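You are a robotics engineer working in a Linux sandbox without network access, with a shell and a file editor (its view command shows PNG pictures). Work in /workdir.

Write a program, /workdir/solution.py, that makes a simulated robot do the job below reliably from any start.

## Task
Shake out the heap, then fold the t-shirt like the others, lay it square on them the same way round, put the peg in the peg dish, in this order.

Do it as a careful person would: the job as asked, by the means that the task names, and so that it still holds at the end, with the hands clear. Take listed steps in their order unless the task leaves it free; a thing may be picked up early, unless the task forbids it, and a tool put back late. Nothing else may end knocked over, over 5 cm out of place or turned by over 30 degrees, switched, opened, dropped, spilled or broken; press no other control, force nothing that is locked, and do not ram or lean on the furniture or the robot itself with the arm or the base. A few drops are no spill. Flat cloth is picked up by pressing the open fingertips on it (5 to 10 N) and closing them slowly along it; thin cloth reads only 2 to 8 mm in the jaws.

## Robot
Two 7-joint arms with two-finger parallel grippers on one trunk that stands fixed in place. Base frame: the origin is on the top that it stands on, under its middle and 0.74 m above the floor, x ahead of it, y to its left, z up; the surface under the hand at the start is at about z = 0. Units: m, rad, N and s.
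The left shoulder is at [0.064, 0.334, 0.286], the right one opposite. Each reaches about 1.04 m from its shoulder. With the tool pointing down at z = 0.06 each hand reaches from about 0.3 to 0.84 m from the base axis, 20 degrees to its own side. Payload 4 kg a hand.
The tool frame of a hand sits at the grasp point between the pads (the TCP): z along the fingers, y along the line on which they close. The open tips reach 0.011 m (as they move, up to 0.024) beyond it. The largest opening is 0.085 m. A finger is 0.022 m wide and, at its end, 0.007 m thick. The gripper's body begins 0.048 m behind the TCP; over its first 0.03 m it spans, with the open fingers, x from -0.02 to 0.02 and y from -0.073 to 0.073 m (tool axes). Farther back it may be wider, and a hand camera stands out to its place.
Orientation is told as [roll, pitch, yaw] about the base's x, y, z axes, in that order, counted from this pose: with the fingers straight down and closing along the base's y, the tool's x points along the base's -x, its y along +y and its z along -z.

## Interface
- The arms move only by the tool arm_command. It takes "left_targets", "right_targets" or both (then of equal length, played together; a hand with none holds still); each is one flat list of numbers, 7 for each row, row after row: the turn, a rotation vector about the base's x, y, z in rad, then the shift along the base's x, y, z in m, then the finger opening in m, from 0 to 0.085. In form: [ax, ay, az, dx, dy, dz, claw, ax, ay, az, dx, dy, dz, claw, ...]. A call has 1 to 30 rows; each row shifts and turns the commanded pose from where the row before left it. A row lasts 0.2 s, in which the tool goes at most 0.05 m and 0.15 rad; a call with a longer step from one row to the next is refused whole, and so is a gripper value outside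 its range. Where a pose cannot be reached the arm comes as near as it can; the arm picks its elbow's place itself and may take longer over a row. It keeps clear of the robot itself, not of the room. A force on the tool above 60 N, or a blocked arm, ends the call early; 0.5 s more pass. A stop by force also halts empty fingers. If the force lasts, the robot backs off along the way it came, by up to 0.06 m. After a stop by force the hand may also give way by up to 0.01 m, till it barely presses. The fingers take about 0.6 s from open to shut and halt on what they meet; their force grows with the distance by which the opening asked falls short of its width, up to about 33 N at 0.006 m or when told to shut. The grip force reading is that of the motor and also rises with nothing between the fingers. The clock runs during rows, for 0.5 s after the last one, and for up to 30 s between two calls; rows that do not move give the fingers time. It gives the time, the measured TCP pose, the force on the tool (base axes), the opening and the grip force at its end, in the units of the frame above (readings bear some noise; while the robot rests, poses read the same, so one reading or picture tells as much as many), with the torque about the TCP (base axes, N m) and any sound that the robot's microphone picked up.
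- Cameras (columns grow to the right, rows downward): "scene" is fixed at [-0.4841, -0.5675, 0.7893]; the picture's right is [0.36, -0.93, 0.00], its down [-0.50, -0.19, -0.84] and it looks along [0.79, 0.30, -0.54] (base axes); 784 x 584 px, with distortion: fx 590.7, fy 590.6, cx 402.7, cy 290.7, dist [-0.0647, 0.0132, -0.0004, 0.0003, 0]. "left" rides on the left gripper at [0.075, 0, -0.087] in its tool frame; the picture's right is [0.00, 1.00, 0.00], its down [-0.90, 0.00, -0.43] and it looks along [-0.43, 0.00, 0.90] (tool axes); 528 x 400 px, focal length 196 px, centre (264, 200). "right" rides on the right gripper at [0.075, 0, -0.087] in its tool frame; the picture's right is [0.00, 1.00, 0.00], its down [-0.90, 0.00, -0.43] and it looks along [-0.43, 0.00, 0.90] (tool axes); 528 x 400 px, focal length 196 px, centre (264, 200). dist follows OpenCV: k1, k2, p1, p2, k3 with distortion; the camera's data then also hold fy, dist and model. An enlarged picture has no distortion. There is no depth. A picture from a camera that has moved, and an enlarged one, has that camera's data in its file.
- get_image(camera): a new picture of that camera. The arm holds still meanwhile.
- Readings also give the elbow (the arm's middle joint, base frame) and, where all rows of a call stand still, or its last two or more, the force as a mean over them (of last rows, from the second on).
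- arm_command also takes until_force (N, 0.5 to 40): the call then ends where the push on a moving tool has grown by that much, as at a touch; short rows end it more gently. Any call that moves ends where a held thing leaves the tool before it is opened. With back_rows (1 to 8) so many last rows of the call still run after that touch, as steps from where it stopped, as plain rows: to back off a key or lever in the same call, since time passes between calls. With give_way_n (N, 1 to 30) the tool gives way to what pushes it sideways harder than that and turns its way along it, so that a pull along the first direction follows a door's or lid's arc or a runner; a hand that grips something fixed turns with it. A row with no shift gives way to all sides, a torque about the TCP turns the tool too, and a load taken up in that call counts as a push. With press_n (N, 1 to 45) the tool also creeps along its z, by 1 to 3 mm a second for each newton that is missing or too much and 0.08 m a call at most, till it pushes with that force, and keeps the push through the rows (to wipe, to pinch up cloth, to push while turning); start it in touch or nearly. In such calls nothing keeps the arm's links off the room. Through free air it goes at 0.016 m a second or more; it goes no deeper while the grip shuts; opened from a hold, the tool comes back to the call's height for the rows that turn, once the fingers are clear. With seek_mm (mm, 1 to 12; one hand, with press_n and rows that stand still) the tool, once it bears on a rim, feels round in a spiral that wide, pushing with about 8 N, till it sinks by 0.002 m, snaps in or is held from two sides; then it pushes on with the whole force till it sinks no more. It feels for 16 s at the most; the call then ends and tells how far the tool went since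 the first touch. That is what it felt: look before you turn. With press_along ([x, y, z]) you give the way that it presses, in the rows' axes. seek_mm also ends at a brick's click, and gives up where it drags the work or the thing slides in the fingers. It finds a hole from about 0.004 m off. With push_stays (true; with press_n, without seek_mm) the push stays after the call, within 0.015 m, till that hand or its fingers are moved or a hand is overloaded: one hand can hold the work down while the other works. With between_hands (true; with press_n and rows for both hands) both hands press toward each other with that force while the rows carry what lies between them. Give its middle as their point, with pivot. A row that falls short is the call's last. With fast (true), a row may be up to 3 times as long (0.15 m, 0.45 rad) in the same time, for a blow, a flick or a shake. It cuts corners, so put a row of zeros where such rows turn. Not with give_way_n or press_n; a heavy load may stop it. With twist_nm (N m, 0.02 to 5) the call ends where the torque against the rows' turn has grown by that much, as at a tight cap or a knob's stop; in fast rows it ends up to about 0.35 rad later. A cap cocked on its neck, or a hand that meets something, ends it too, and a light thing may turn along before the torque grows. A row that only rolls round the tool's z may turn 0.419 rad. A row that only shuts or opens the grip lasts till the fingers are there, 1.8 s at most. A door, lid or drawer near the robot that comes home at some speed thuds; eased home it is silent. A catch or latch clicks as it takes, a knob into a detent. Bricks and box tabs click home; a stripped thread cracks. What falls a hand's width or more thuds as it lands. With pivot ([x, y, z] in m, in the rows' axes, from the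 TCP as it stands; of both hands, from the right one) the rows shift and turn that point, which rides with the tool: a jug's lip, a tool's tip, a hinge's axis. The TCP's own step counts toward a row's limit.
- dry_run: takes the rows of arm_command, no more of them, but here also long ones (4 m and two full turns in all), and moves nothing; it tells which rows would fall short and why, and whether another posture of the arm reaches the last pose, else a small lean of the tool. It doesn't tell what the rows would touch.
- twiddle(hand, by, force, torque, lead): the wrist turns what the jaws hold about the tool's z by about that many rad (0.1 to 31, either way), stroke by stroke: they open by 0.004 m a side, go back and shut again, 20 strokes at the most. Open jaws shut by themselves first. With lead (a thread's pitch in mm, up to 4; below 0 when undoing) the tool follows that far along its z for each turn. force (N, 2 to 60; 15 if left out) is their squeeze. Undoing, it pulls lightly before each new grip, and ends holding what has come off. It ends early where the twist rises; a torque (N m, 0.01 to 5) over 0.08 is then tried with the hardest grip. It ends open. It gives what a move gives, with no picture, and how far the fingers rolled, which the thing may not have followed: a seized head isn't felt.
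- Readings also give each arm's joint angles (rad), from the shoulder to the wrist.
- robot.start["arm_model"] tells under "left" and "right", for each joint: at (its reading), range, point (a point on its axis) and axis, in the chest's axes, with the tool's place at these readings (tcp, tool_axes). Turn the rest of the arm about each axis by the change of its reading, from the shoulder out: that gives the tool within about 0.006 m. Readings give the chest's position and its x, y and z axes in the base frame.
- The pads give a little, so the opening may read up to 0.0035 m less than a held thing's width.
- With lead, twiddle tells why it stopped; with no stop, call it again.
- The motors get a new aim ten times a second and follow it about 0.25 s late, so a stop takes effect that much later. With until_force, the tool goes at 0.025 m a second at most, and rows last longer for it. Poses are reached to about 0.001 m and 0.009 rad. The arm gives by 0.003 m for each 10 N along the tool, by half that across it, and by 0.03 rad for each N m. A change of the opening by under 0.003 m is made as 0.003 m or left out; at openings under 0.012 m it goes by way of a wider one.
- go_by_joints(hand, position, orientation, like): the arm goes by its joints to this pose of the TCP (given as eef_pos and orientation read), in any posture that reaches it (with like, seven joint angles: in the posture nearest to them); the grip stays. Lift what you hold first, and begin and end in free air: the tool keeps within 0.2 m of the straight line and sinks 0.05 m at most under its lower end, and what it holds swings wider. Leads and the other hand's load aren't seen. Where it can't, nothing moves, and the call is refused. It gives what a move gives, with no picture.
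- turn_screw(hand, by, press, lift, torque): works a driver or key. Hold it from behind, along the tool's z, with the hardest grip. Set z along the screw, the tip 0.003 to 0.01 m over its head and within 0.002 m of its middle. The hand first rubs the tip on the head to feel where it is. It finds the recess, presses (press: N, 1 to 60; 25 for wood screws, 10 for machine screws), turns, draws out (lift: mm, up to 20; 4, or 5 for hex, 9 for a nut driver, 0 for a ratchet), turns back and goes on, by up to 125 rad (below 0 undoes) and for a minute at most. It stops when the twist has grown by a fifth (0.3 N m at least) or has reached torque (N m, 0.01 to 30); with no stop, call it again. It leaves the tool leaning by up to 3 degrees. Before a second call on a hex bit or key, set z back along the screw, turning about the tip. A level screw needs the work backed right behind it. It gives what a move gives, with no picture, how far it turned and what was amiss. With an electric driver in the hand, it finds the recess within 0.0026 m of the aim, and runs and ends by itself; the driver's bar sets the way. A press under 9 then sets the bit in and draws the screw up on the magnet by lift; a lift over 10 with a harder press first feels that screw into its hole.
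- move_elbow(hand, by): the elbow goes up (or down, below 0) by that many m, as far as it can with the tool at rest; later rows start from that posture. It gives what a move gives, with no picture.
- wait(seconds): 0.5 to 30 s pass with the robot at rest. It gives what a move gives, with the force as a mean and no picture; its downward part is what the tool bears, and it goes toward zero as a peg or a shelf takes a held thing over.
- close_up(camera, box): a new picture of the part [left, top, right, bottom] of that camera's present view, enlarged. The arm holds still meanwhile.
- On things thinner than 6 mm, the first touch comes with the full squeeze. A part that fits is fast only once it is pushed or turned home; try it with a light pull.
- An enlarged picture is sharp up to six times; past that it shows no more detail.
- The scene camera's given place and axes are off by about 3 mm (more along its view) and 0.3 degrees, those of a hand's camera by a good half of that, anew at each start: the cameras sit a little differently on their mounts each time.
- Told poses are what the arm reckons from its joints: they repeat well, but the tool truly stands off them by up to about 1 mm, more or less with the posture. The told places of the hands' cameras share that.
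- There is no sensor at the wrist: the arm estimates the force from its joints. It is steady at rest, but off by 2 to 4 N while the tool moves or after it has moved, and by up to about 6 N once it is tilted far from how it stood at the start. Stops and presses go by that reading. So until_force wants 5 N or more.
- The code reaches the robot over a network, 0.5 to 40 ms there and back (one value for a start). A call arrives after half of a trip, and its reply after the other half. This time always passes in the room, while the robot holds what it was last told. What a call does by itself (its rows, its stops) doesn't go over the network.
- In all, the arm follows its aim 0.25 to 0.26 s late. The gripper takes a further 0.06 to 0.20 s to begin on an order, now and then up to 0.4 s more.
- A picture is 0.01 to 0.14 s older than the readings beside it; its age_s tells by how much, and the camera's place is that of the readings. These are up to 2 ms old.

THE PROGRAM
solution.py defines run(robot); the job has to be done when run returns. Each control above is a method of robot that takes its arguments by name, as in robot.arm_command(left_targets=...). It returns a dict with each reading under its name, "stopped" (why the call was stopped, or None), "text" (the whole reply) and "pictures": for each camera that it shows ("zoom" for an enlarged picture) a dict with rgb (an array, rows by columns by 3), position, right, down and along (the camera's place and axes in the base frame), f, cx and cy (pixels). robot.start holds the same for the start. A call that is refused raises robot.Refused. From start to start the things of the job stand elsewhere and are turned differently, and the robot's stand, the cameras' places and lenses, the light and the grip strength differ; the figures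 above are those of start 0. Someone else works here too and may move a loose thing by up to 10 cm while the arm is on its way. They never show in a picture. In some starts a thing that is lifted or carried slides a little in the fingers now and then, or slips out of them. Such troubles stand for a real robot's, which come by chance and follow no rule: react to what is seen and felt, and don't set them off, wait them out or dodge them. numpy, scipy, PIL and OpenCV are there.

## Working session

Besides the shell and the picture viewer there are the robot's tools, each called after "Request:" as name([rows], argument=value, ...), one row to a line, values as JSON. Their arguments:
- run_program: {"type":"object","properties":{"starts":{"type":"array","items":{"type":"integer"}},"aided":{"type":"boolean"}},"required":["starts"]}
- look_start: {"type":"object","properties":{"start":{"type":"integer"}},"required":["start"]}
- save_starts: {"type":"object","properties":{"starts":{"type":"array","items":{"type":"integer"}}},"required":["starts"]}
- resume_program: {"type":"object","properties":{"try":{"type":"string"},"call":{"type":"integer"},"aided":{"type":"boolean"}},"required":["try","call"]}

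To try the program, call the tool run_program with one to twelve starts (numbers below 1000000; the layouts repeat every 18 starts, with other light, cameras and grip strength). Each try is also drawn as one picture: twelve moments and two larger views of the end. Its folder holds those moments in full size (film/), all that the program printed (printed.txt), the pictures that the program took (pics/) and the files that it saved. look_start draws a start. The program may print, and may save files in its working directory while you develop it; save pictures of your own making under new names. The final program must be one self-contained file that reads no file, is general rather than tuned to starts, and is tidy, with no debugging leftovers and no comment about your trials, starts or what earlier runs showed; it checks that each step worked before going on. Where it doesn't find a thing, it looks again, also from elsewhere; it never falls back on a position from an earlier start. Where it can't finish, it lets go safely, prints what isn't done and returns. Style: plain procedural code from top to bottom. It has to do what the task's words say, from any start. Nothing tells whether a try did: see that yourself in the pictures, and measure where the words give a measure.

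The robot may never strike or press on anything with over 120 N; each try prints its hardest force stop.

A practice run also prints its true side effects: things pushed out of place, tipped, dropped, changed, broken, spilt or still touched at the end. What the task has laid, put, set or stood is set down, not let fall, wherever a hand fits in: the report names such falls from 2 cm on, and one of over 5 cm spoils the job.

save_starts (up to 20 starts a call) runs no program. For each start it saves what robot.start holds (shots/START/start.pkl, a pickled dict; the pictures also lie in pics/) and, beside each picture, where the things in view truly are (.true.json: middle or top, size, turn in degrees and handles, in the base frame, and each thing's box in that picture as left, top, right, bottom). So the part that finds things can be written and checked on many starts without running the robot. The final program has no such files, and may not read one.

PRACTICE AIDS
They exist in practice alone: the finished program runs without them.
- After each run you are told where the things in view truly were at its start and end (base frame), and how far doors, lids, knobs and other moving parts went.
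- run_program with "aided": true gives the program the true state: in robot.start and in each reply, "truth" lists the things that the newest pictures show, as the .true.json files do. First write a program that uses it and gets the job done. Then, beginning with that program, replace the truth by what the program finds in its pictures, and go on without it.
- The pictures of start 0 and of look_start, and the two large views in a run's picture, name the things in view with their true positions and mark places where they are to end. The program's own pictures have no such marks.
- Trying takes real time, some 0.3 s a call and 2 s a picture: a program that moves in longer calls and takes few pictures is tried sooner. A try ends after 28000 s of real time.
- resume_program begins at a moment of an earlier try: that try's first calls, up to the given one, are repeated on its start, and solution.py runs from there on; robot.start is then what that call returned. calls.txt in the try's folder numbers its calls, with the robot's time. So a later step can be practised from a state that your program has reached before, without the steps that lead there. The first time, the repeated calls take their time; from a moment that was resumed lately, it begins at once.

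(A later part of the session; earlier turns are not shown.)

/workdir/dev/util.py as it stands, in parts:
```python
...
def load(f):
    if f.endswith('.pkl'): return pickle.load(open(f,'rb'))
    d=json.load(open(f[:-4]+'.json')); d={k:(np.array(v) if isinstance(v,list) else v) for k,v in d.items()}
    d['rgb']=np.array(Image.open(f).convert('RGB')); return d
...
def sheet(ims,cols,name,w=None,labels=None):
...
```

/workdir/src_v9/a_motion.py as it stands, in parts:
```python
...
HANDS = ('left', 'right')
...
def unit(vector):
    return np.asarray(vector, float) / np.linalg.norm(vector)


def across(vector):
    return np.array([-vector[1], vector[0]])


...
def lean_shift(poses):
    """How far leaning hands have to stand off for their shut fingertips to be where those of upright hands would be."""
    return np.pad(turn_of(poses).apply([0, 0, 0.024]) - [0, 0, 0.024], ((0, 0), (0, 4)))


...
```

View /workdir/v/a.png

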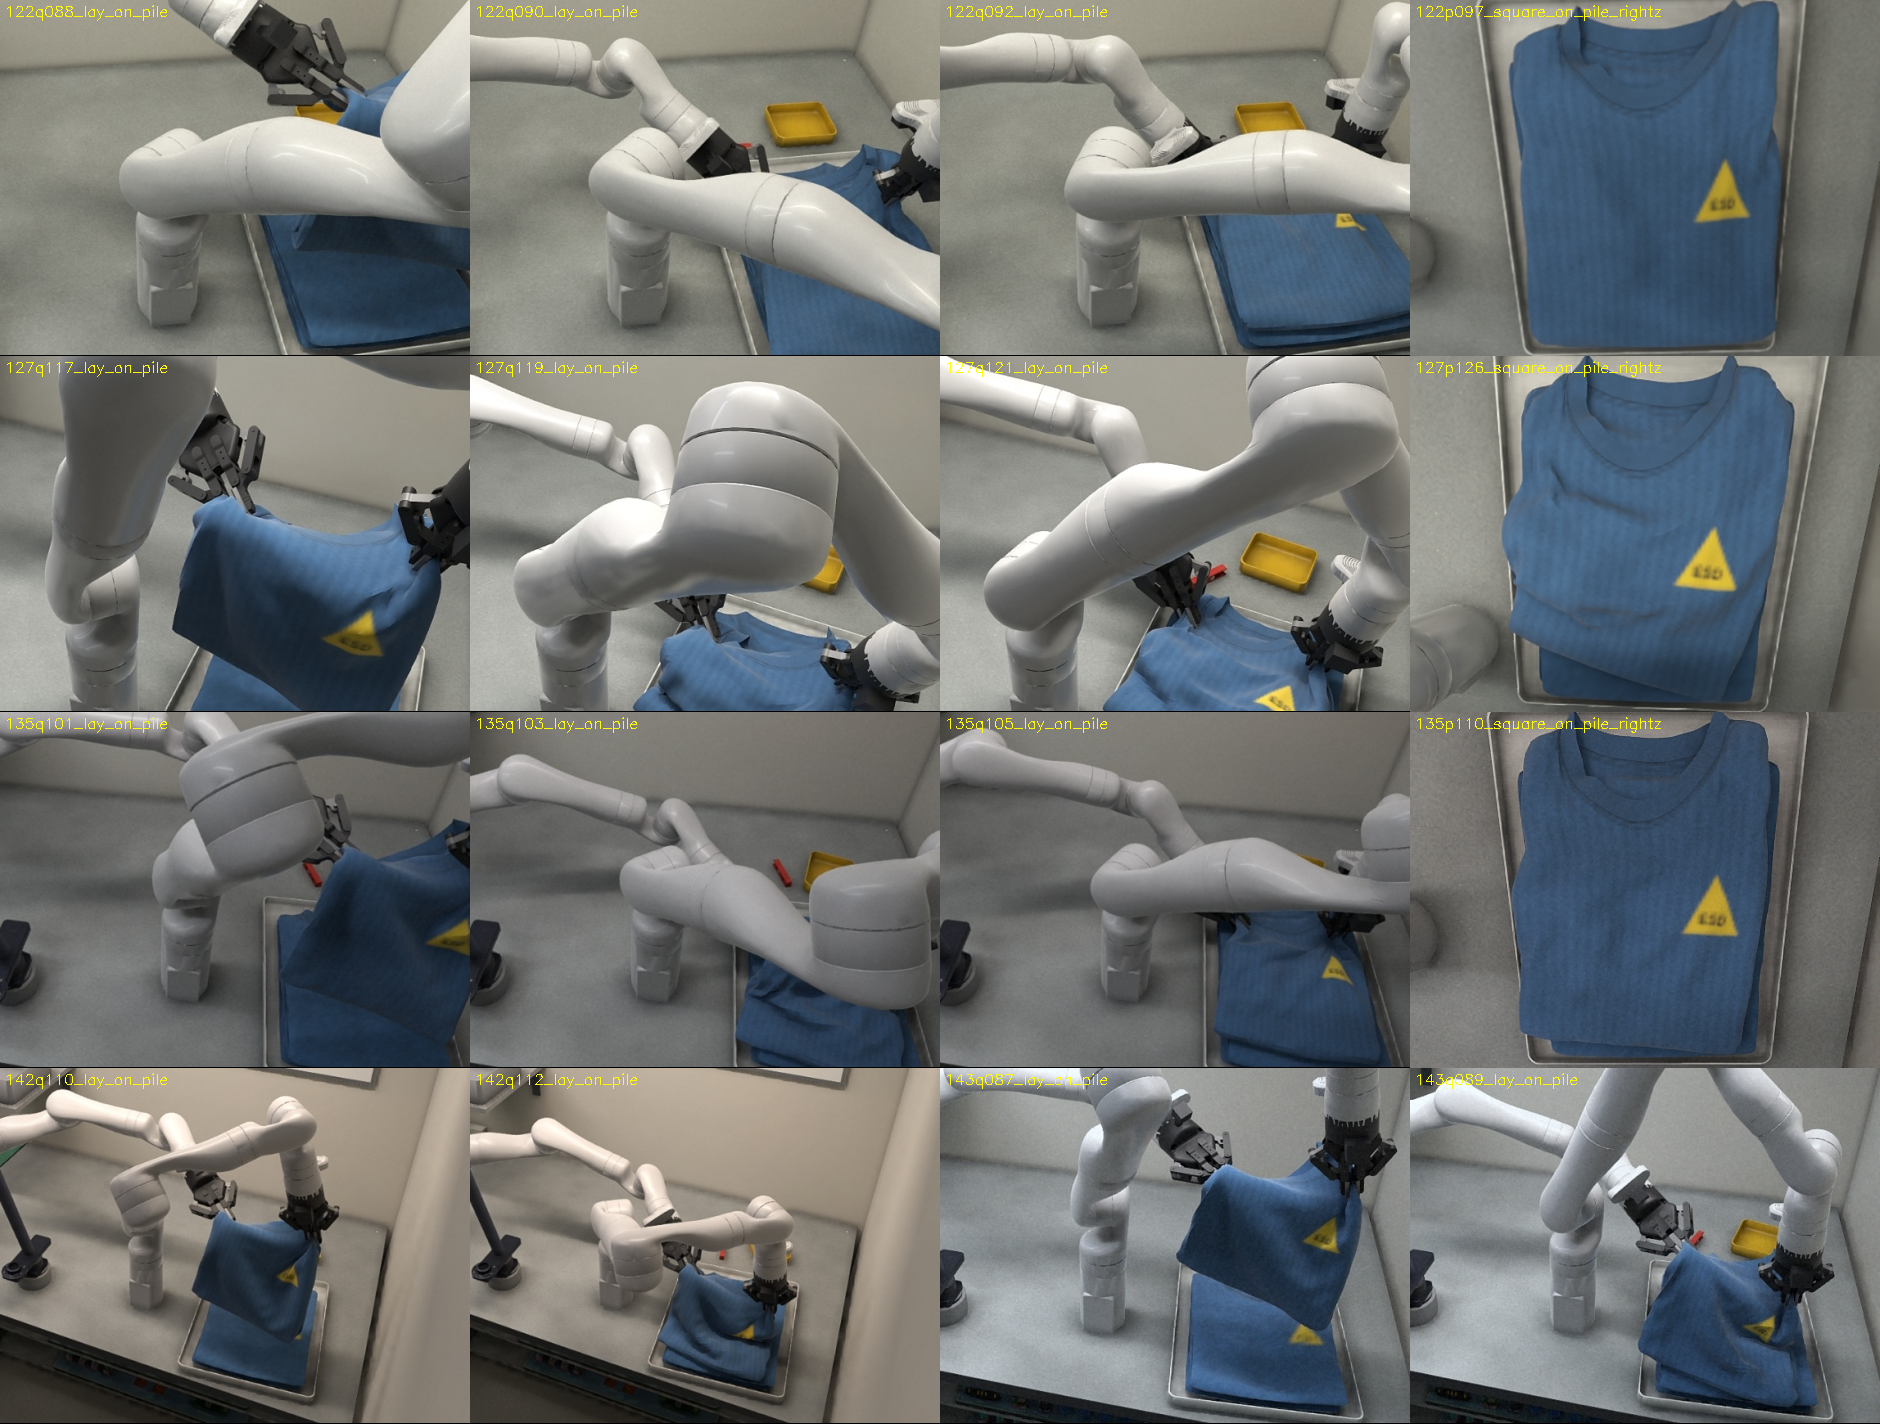

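```bash
cd /workdir && ls runs/035_start127/pics | tail -5; cat > dev/t15.py <<'E'
exec(open('/workdir/dev/ev.py').read())
import json,re
ims=[];nm=[]
for R,n in (('033_start90',67),('034_start115',69),('034_start114',94),('035_start127',117),('035_start135',101),('035_start143',87)):
  for k in (n,n+2):
    d=f'/workdir/runs/{R}'; J=json.load(open(sorted(glob.glob(d+'/pics/*scene.json'))[0])); st=pickle.load(open(f'{d}/s{k+1:03d}.st','rb'))
    im=np.array(Image.open(glob.glob(f'{d}/q{k:03d}*')[0])); im=np.clip(im*1.35,0,255).astype('u1'); Rm=np.array([J['right'],J['down'],J['along']])
    P=lambda p:cv2.projectPoints((np.array(p,float)-J['position'])@Rm.T,np.zeros(3),np.zeros(3),np.array([[J['f'],0,J['cx']],[0,J.get('fy',J['f']),J['cy']],[0,0,1]]),np.array(J.get('dist',[0]*5),float))[0].round().astype(int)
    l,r=((st[h]-lean_shift(st[h])[0])[:3]-[0,0,0.024] for h in HANDS); u=unit(l-r); m=(l+r)/2
    if k==n: cv2.polylines(im,[P([m+0.14*u,m+0.14*u-[0,0,0.275],m-0.14*u-[0,0,0.275],m-0.14*u])],True,(255,0,0))
    else:
        b=np.r_[across(u[:2]),0]; m[2]=0.055
        for t in (0.05,0.1,0.15,0.2): cv2.polylines(im,[P([m+0.14*u+b*(t+0.06),m-0.14*u+b*(t+0.06)])],True,(255,255*(t==0.15),0))
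    for p in P([l,r]): cv2.circle(im,tuple(p[0]),3,(0,255,0),-1)
    ims.append(im[170:584,334:784]); nm.append(R[4:]+str(k))
sheet(ims,4,'/workdir/v/a.png',480,nm)
E
python dev/t15.py
```

```text
153_scene.png
156_right.json
156_right.png
157_zoom.json
157_zoom.png
```

View /workdir/v/a.png

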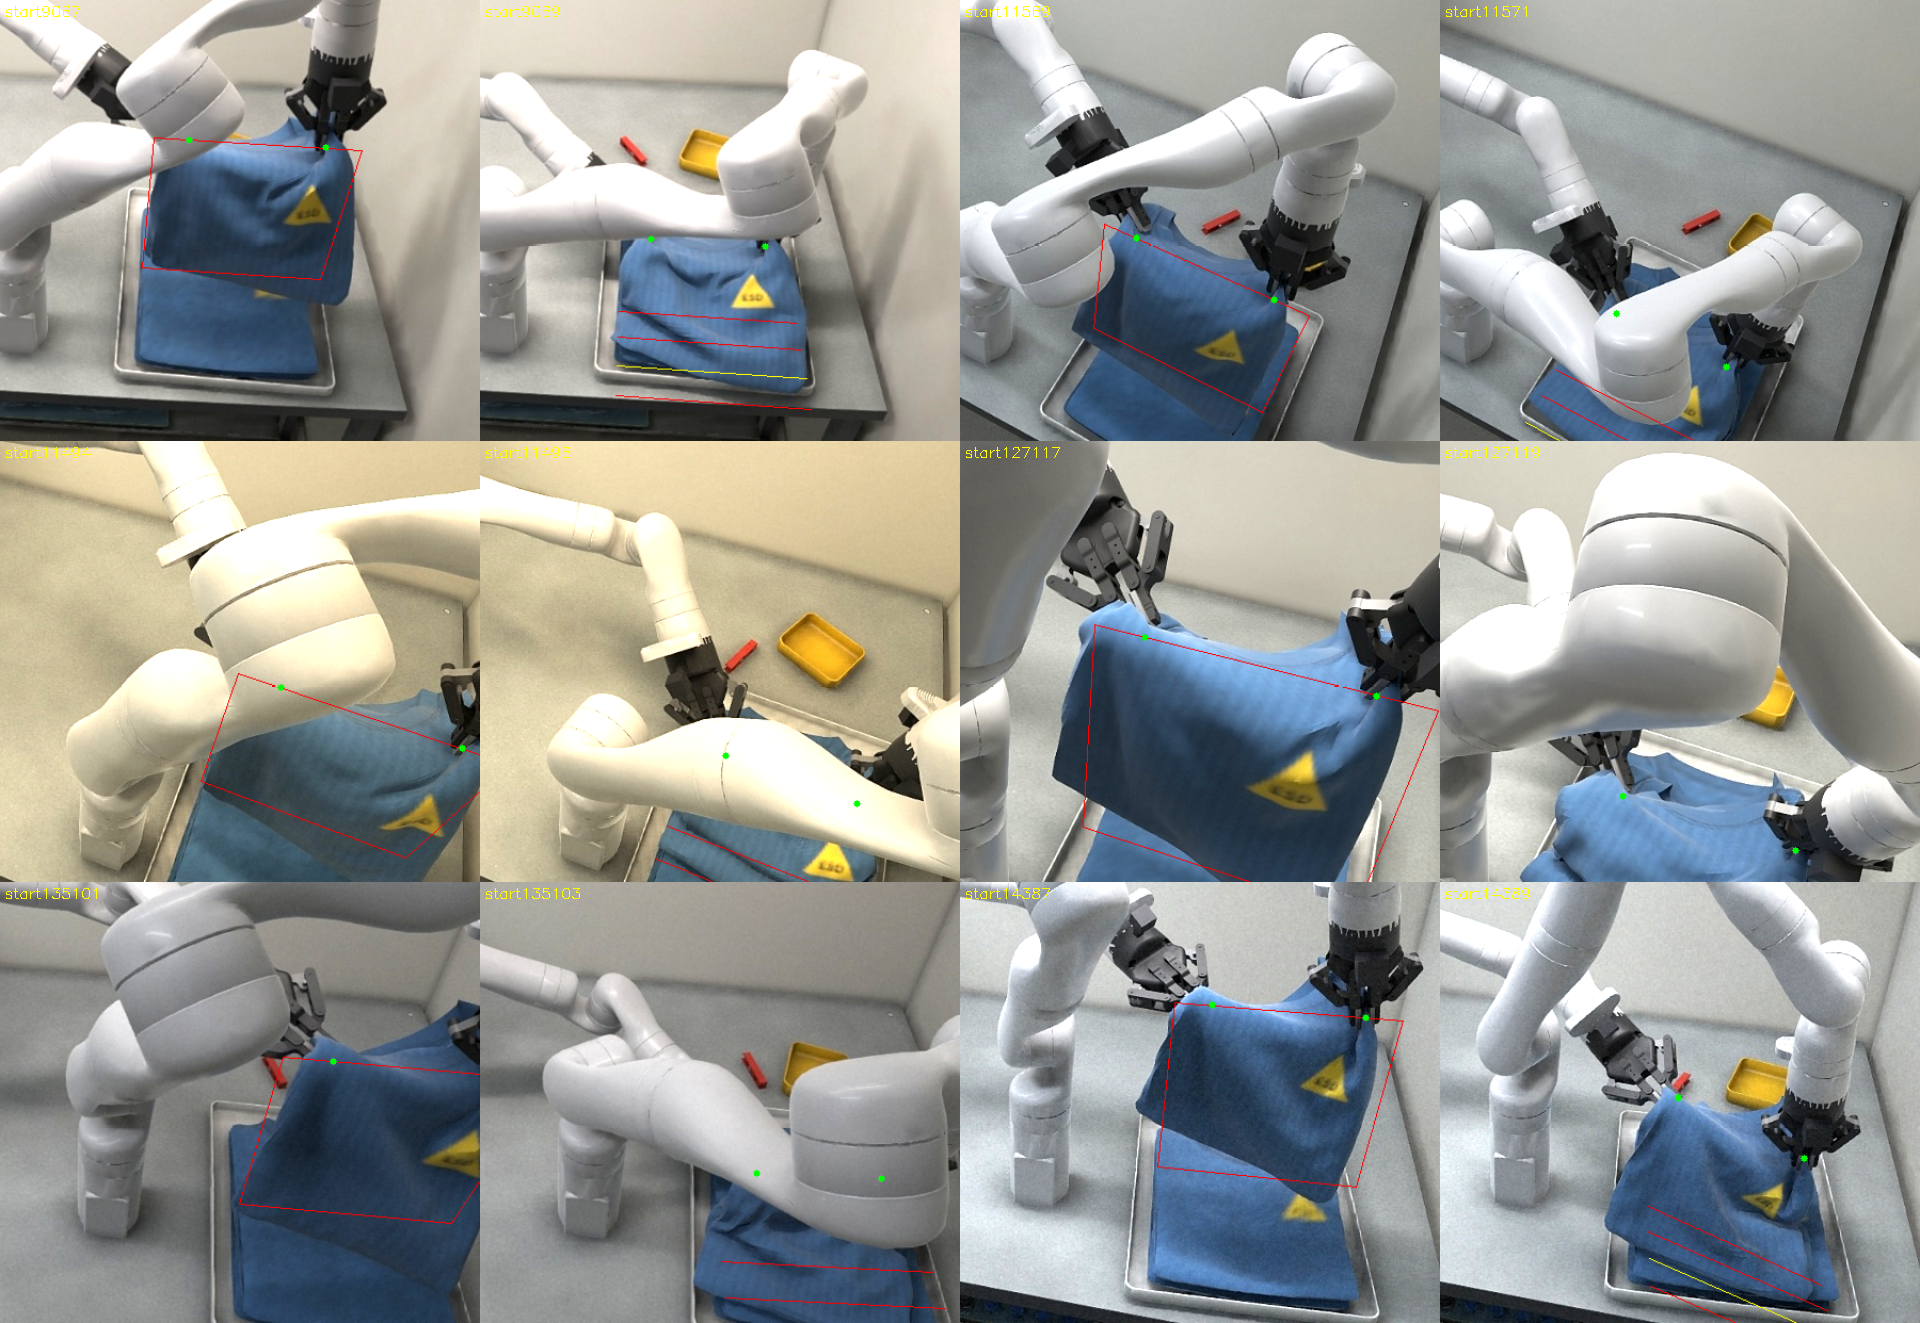

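```bash
cd /workdir; wc -l src/*.py; cat src/d_fold.py
```

```text
  302 src/a_motion.py
  346 src/b_vision.py
  242 src/c_unfold.py
  101 src/d_fold.py
  234 src/f_job.py
 1225 total
# ---------------------------------------------------------------- folding and stacking

FOLD_SPAN, TAPER = 0.63, 0.032
GRIP_DOWN, SCOOP = 0.085, 0.06
CARRY_YAW = {'left': 0, 'right': np.pi}


def sweep_off(reach=0.04, **ways):
    """Open the jaws a little and sweep the pinched tufts flat with the trailing fingertips before leaving them."""
    shifts = {}
    for hand, way in ways.items():
        rise = 0.017 + 0.015 * min(state[hand][3:5] @ way, 0)
        shifts[hand] = np.c_[np.outer([0.01, reach, reach], way), [np.interp(reach, [0.04, 0.06], [0.003, rise / 2]), rise, 0.05]]
    paths = route(speed=[0.018, 0.085, 0.17], **{
        hand: [to(state[hand][:3] + shift, lean=None, firm=(2, 1, 4)) for shift in shifts[hand]] for hand in ways})
    for path in paths.values():
        path[:, 6] = 0.03
    play(paths)


def fold_sides(shoulder, hem):
    """Hang the shirt from one fold line and lay it down in a zigzag, so that both sides go under it.

    The band is made a little narrower at the hem, so that the hem stays hidden after the last fold."""
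    state['layings'] = 1
    pinch_pair(shoulder, hem, 0.05)
    width, depth = 2 * FOLDED_HALF, FOLDED_HALF + SLEEVE_REACH
    far, y = min(state['corner'][0] - 0.085, 0.6), shelf_edge() - 0.025
    start = far - (depth - width)
    stations = [(start - 0.08, y - 0.025, 0.35), (start - 0.04, y - 0.01, depth + 0.08)]
    play(shaken(carry(FOLD_SPAN, stations, 0.35), 0))
    check_holds(*HANDS)
    stations = [(start - 0.03, y - 0.01, depth + 0.05), (start + 0.065, y - 0.005, depth - 0.045),
                (far - 0.02, y, width + 0.04), (far - 0.02, y, width + 0.01)]
    play(carry(FOLD_SPAN, stations, 0.25, lower=0.02 + TAPER))
    stations = [(far - 0.15, y, 0.19), (far - 0.23, y + 0.01, 0.09), (far - width + 0.005, y + 0.02, 0.032)]
    play(carry(FOLD_SPAN, stations, 0.25, ahead=TAPER, lower=0.012))
    check_holds(*HANDS)
    sweep_off(left=[-1, 0], right=[-1, 0])


def fold_in_half(axis, length, border):
    """Lift the band by the line of its last fold and carry that over the hem, which rolls the lower half under."""
    line = length / 2 + 0.016
    sides = dict(zip(HANDS, edges_at(axis, border, line) + [INSET, -INSET]))
    pinch({hand: (on_table(axis, [line, sides[hand]]), heading(axis[1]) + 1.5 * np.pi) for hand in HANDS}, 0.05)
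    stations = [(0.26, 0.14), (0.05, 0.205), (0.05, 0.206), (0.26, 0.22), (0.43, 0.175), (0.56, 0.085), (0.64, 0.04)]
    move(speed=0.3, **{hand: [to(on_table(axis, [down, sides[hand]]), z=z, firm=(0.6, 1, 4)) for down, z in stations]
                       for hand in HANDS})
    check_holds(*HANDS)
    sweep_off(left=axis[1], right=axis[1])


def abreast(stations, speed, leans, firm=(1, 1, 2), wag=0.0):
    """Poses that take the line between the hands through stations: its middle and the way that it faces.

    With wag, the hands lean by so much more for each metre that they go forward, which spares the arms' joints."""
    x0 = (state['left'][0] + state['right'][0]) / 2
    return route(speed=speed, by_tips=True, **{
        hand: [to([x - side * np.sin(angle), y + side * np.cos(angle), z], yaw=angle + CARRY_YAW[hand],
                  lean=np.add(lean, [wag * (x - x0), 0]), firm=firm) for x, y, z, angle in stations]
        for hand, side, lean in zip(HANDS, (state['span'] / 2, -state['span'] / 2), leans)})


def lift_folded(axis, border):
    """Take the folded shirt by its shoulders and the hem under them, and turn it to face the robot.

    The outer fingertips start beside the shirt and scoop up all its layers; the ridges keep the collar from drooping."""
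    facing, inward = heading(-axis[1]), {'left': across(axis[1]), 'right': -across(axis[1])}
    edges = edges_at(axis, border, GRIP_DOWN)
    spots = {hand: (on_table(axis, [GRIP_DOWN, edge]) + (SCOOP / 2 - 0.003) * inward[hand], facing + CARRY_YAW[hand])
             for hand, edge in zip(HANDS, edges)}
    state['elbow']['right'] = -0.2
    take_posture('right', to(spots['right'][0] - [0.06, 0.03], z=0.28, yaw=spots['right'][1]), [-0.6, 1.1, -1.5, 1.5, 1.1, 1.3, 0.2])
    pinch(spots, SCOOP, -0.0015, {'left': 0.14 * inward['left'] + 0.3 * axis[1], 'right': 0.14 * inward['right']}, inward)
    if min(state['reply'][hand + '_grip_width'] for hand in HANDS) < 0.005 and state['setbacks'] < 2:
        sweep_off(0.06, left=-inward['left'], right=-inward['right'])
        raise Setback('some layers of the shirt stayed out of the jaws')
    state['span'] = np.linalg.norm(state['left'][:2] - state['right'][:2])
    x, y = on_table(axis, [GRIP_DOWN, edges.mean()])
    stations = [(x, y - 0.04, 0.16, facing), (x - 0.01, y - 0.12, 0.3, 1.2), (0.42, y - 0.2, 0.38, 0.6)]
    play(abreast(stations, 0.3, [(0.3, -0.2), (0, 0.05)]))
    check_holds(*HANDS)


def lay_on_pile(pile, front):
    """Swing the hanging shirt back over the pile, let it down there and draw it forward to its place."""
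    facing = heading(-pile[1])
    rear = min(pile[0][0] - np.interp(on_table(pile, [0.2, 0])[1], [-0.655, -0.57], [0.02, 0.14]), 0.225)

    def stations(places):
        return [(*on_table(pile, [down, 0]), z, facing) for down, z in places]

    leans = [(-0.3, -0.9), (0, -0.1)]
    play(abreast([(0.36, pile[0][1] + 0.14, 0.38, 0)] + stations([(rear - 0.18, 0.38), (rear, 0.4)]), 0.3, leans))
    check_holds(*HANDS)
    swing = [(0.25, 0.38), (0.25, 0.38), (0, 0.405), (0.003, 0.29), (0.01, 0.16), (0.06, 0.13)]
    leans = [state[hand][3:5] for hand in HANDS]
    play(abreast(stations([(rear - ahead, z) for ahead, z in swing]), [0.7, 1, 0.7, 1, 1, 1], leans, (0.5, 1, 2), 1.5))
    play(abreast(stations([(front + GRIP_DOWN, PILE_TOP + 0.042)]), 0.15, [(-0.2, -0.4), (0, 0)]))
    sweep_off(0.06, left=-across(pile[1]), right=0.45 * across(pile[1]))
```

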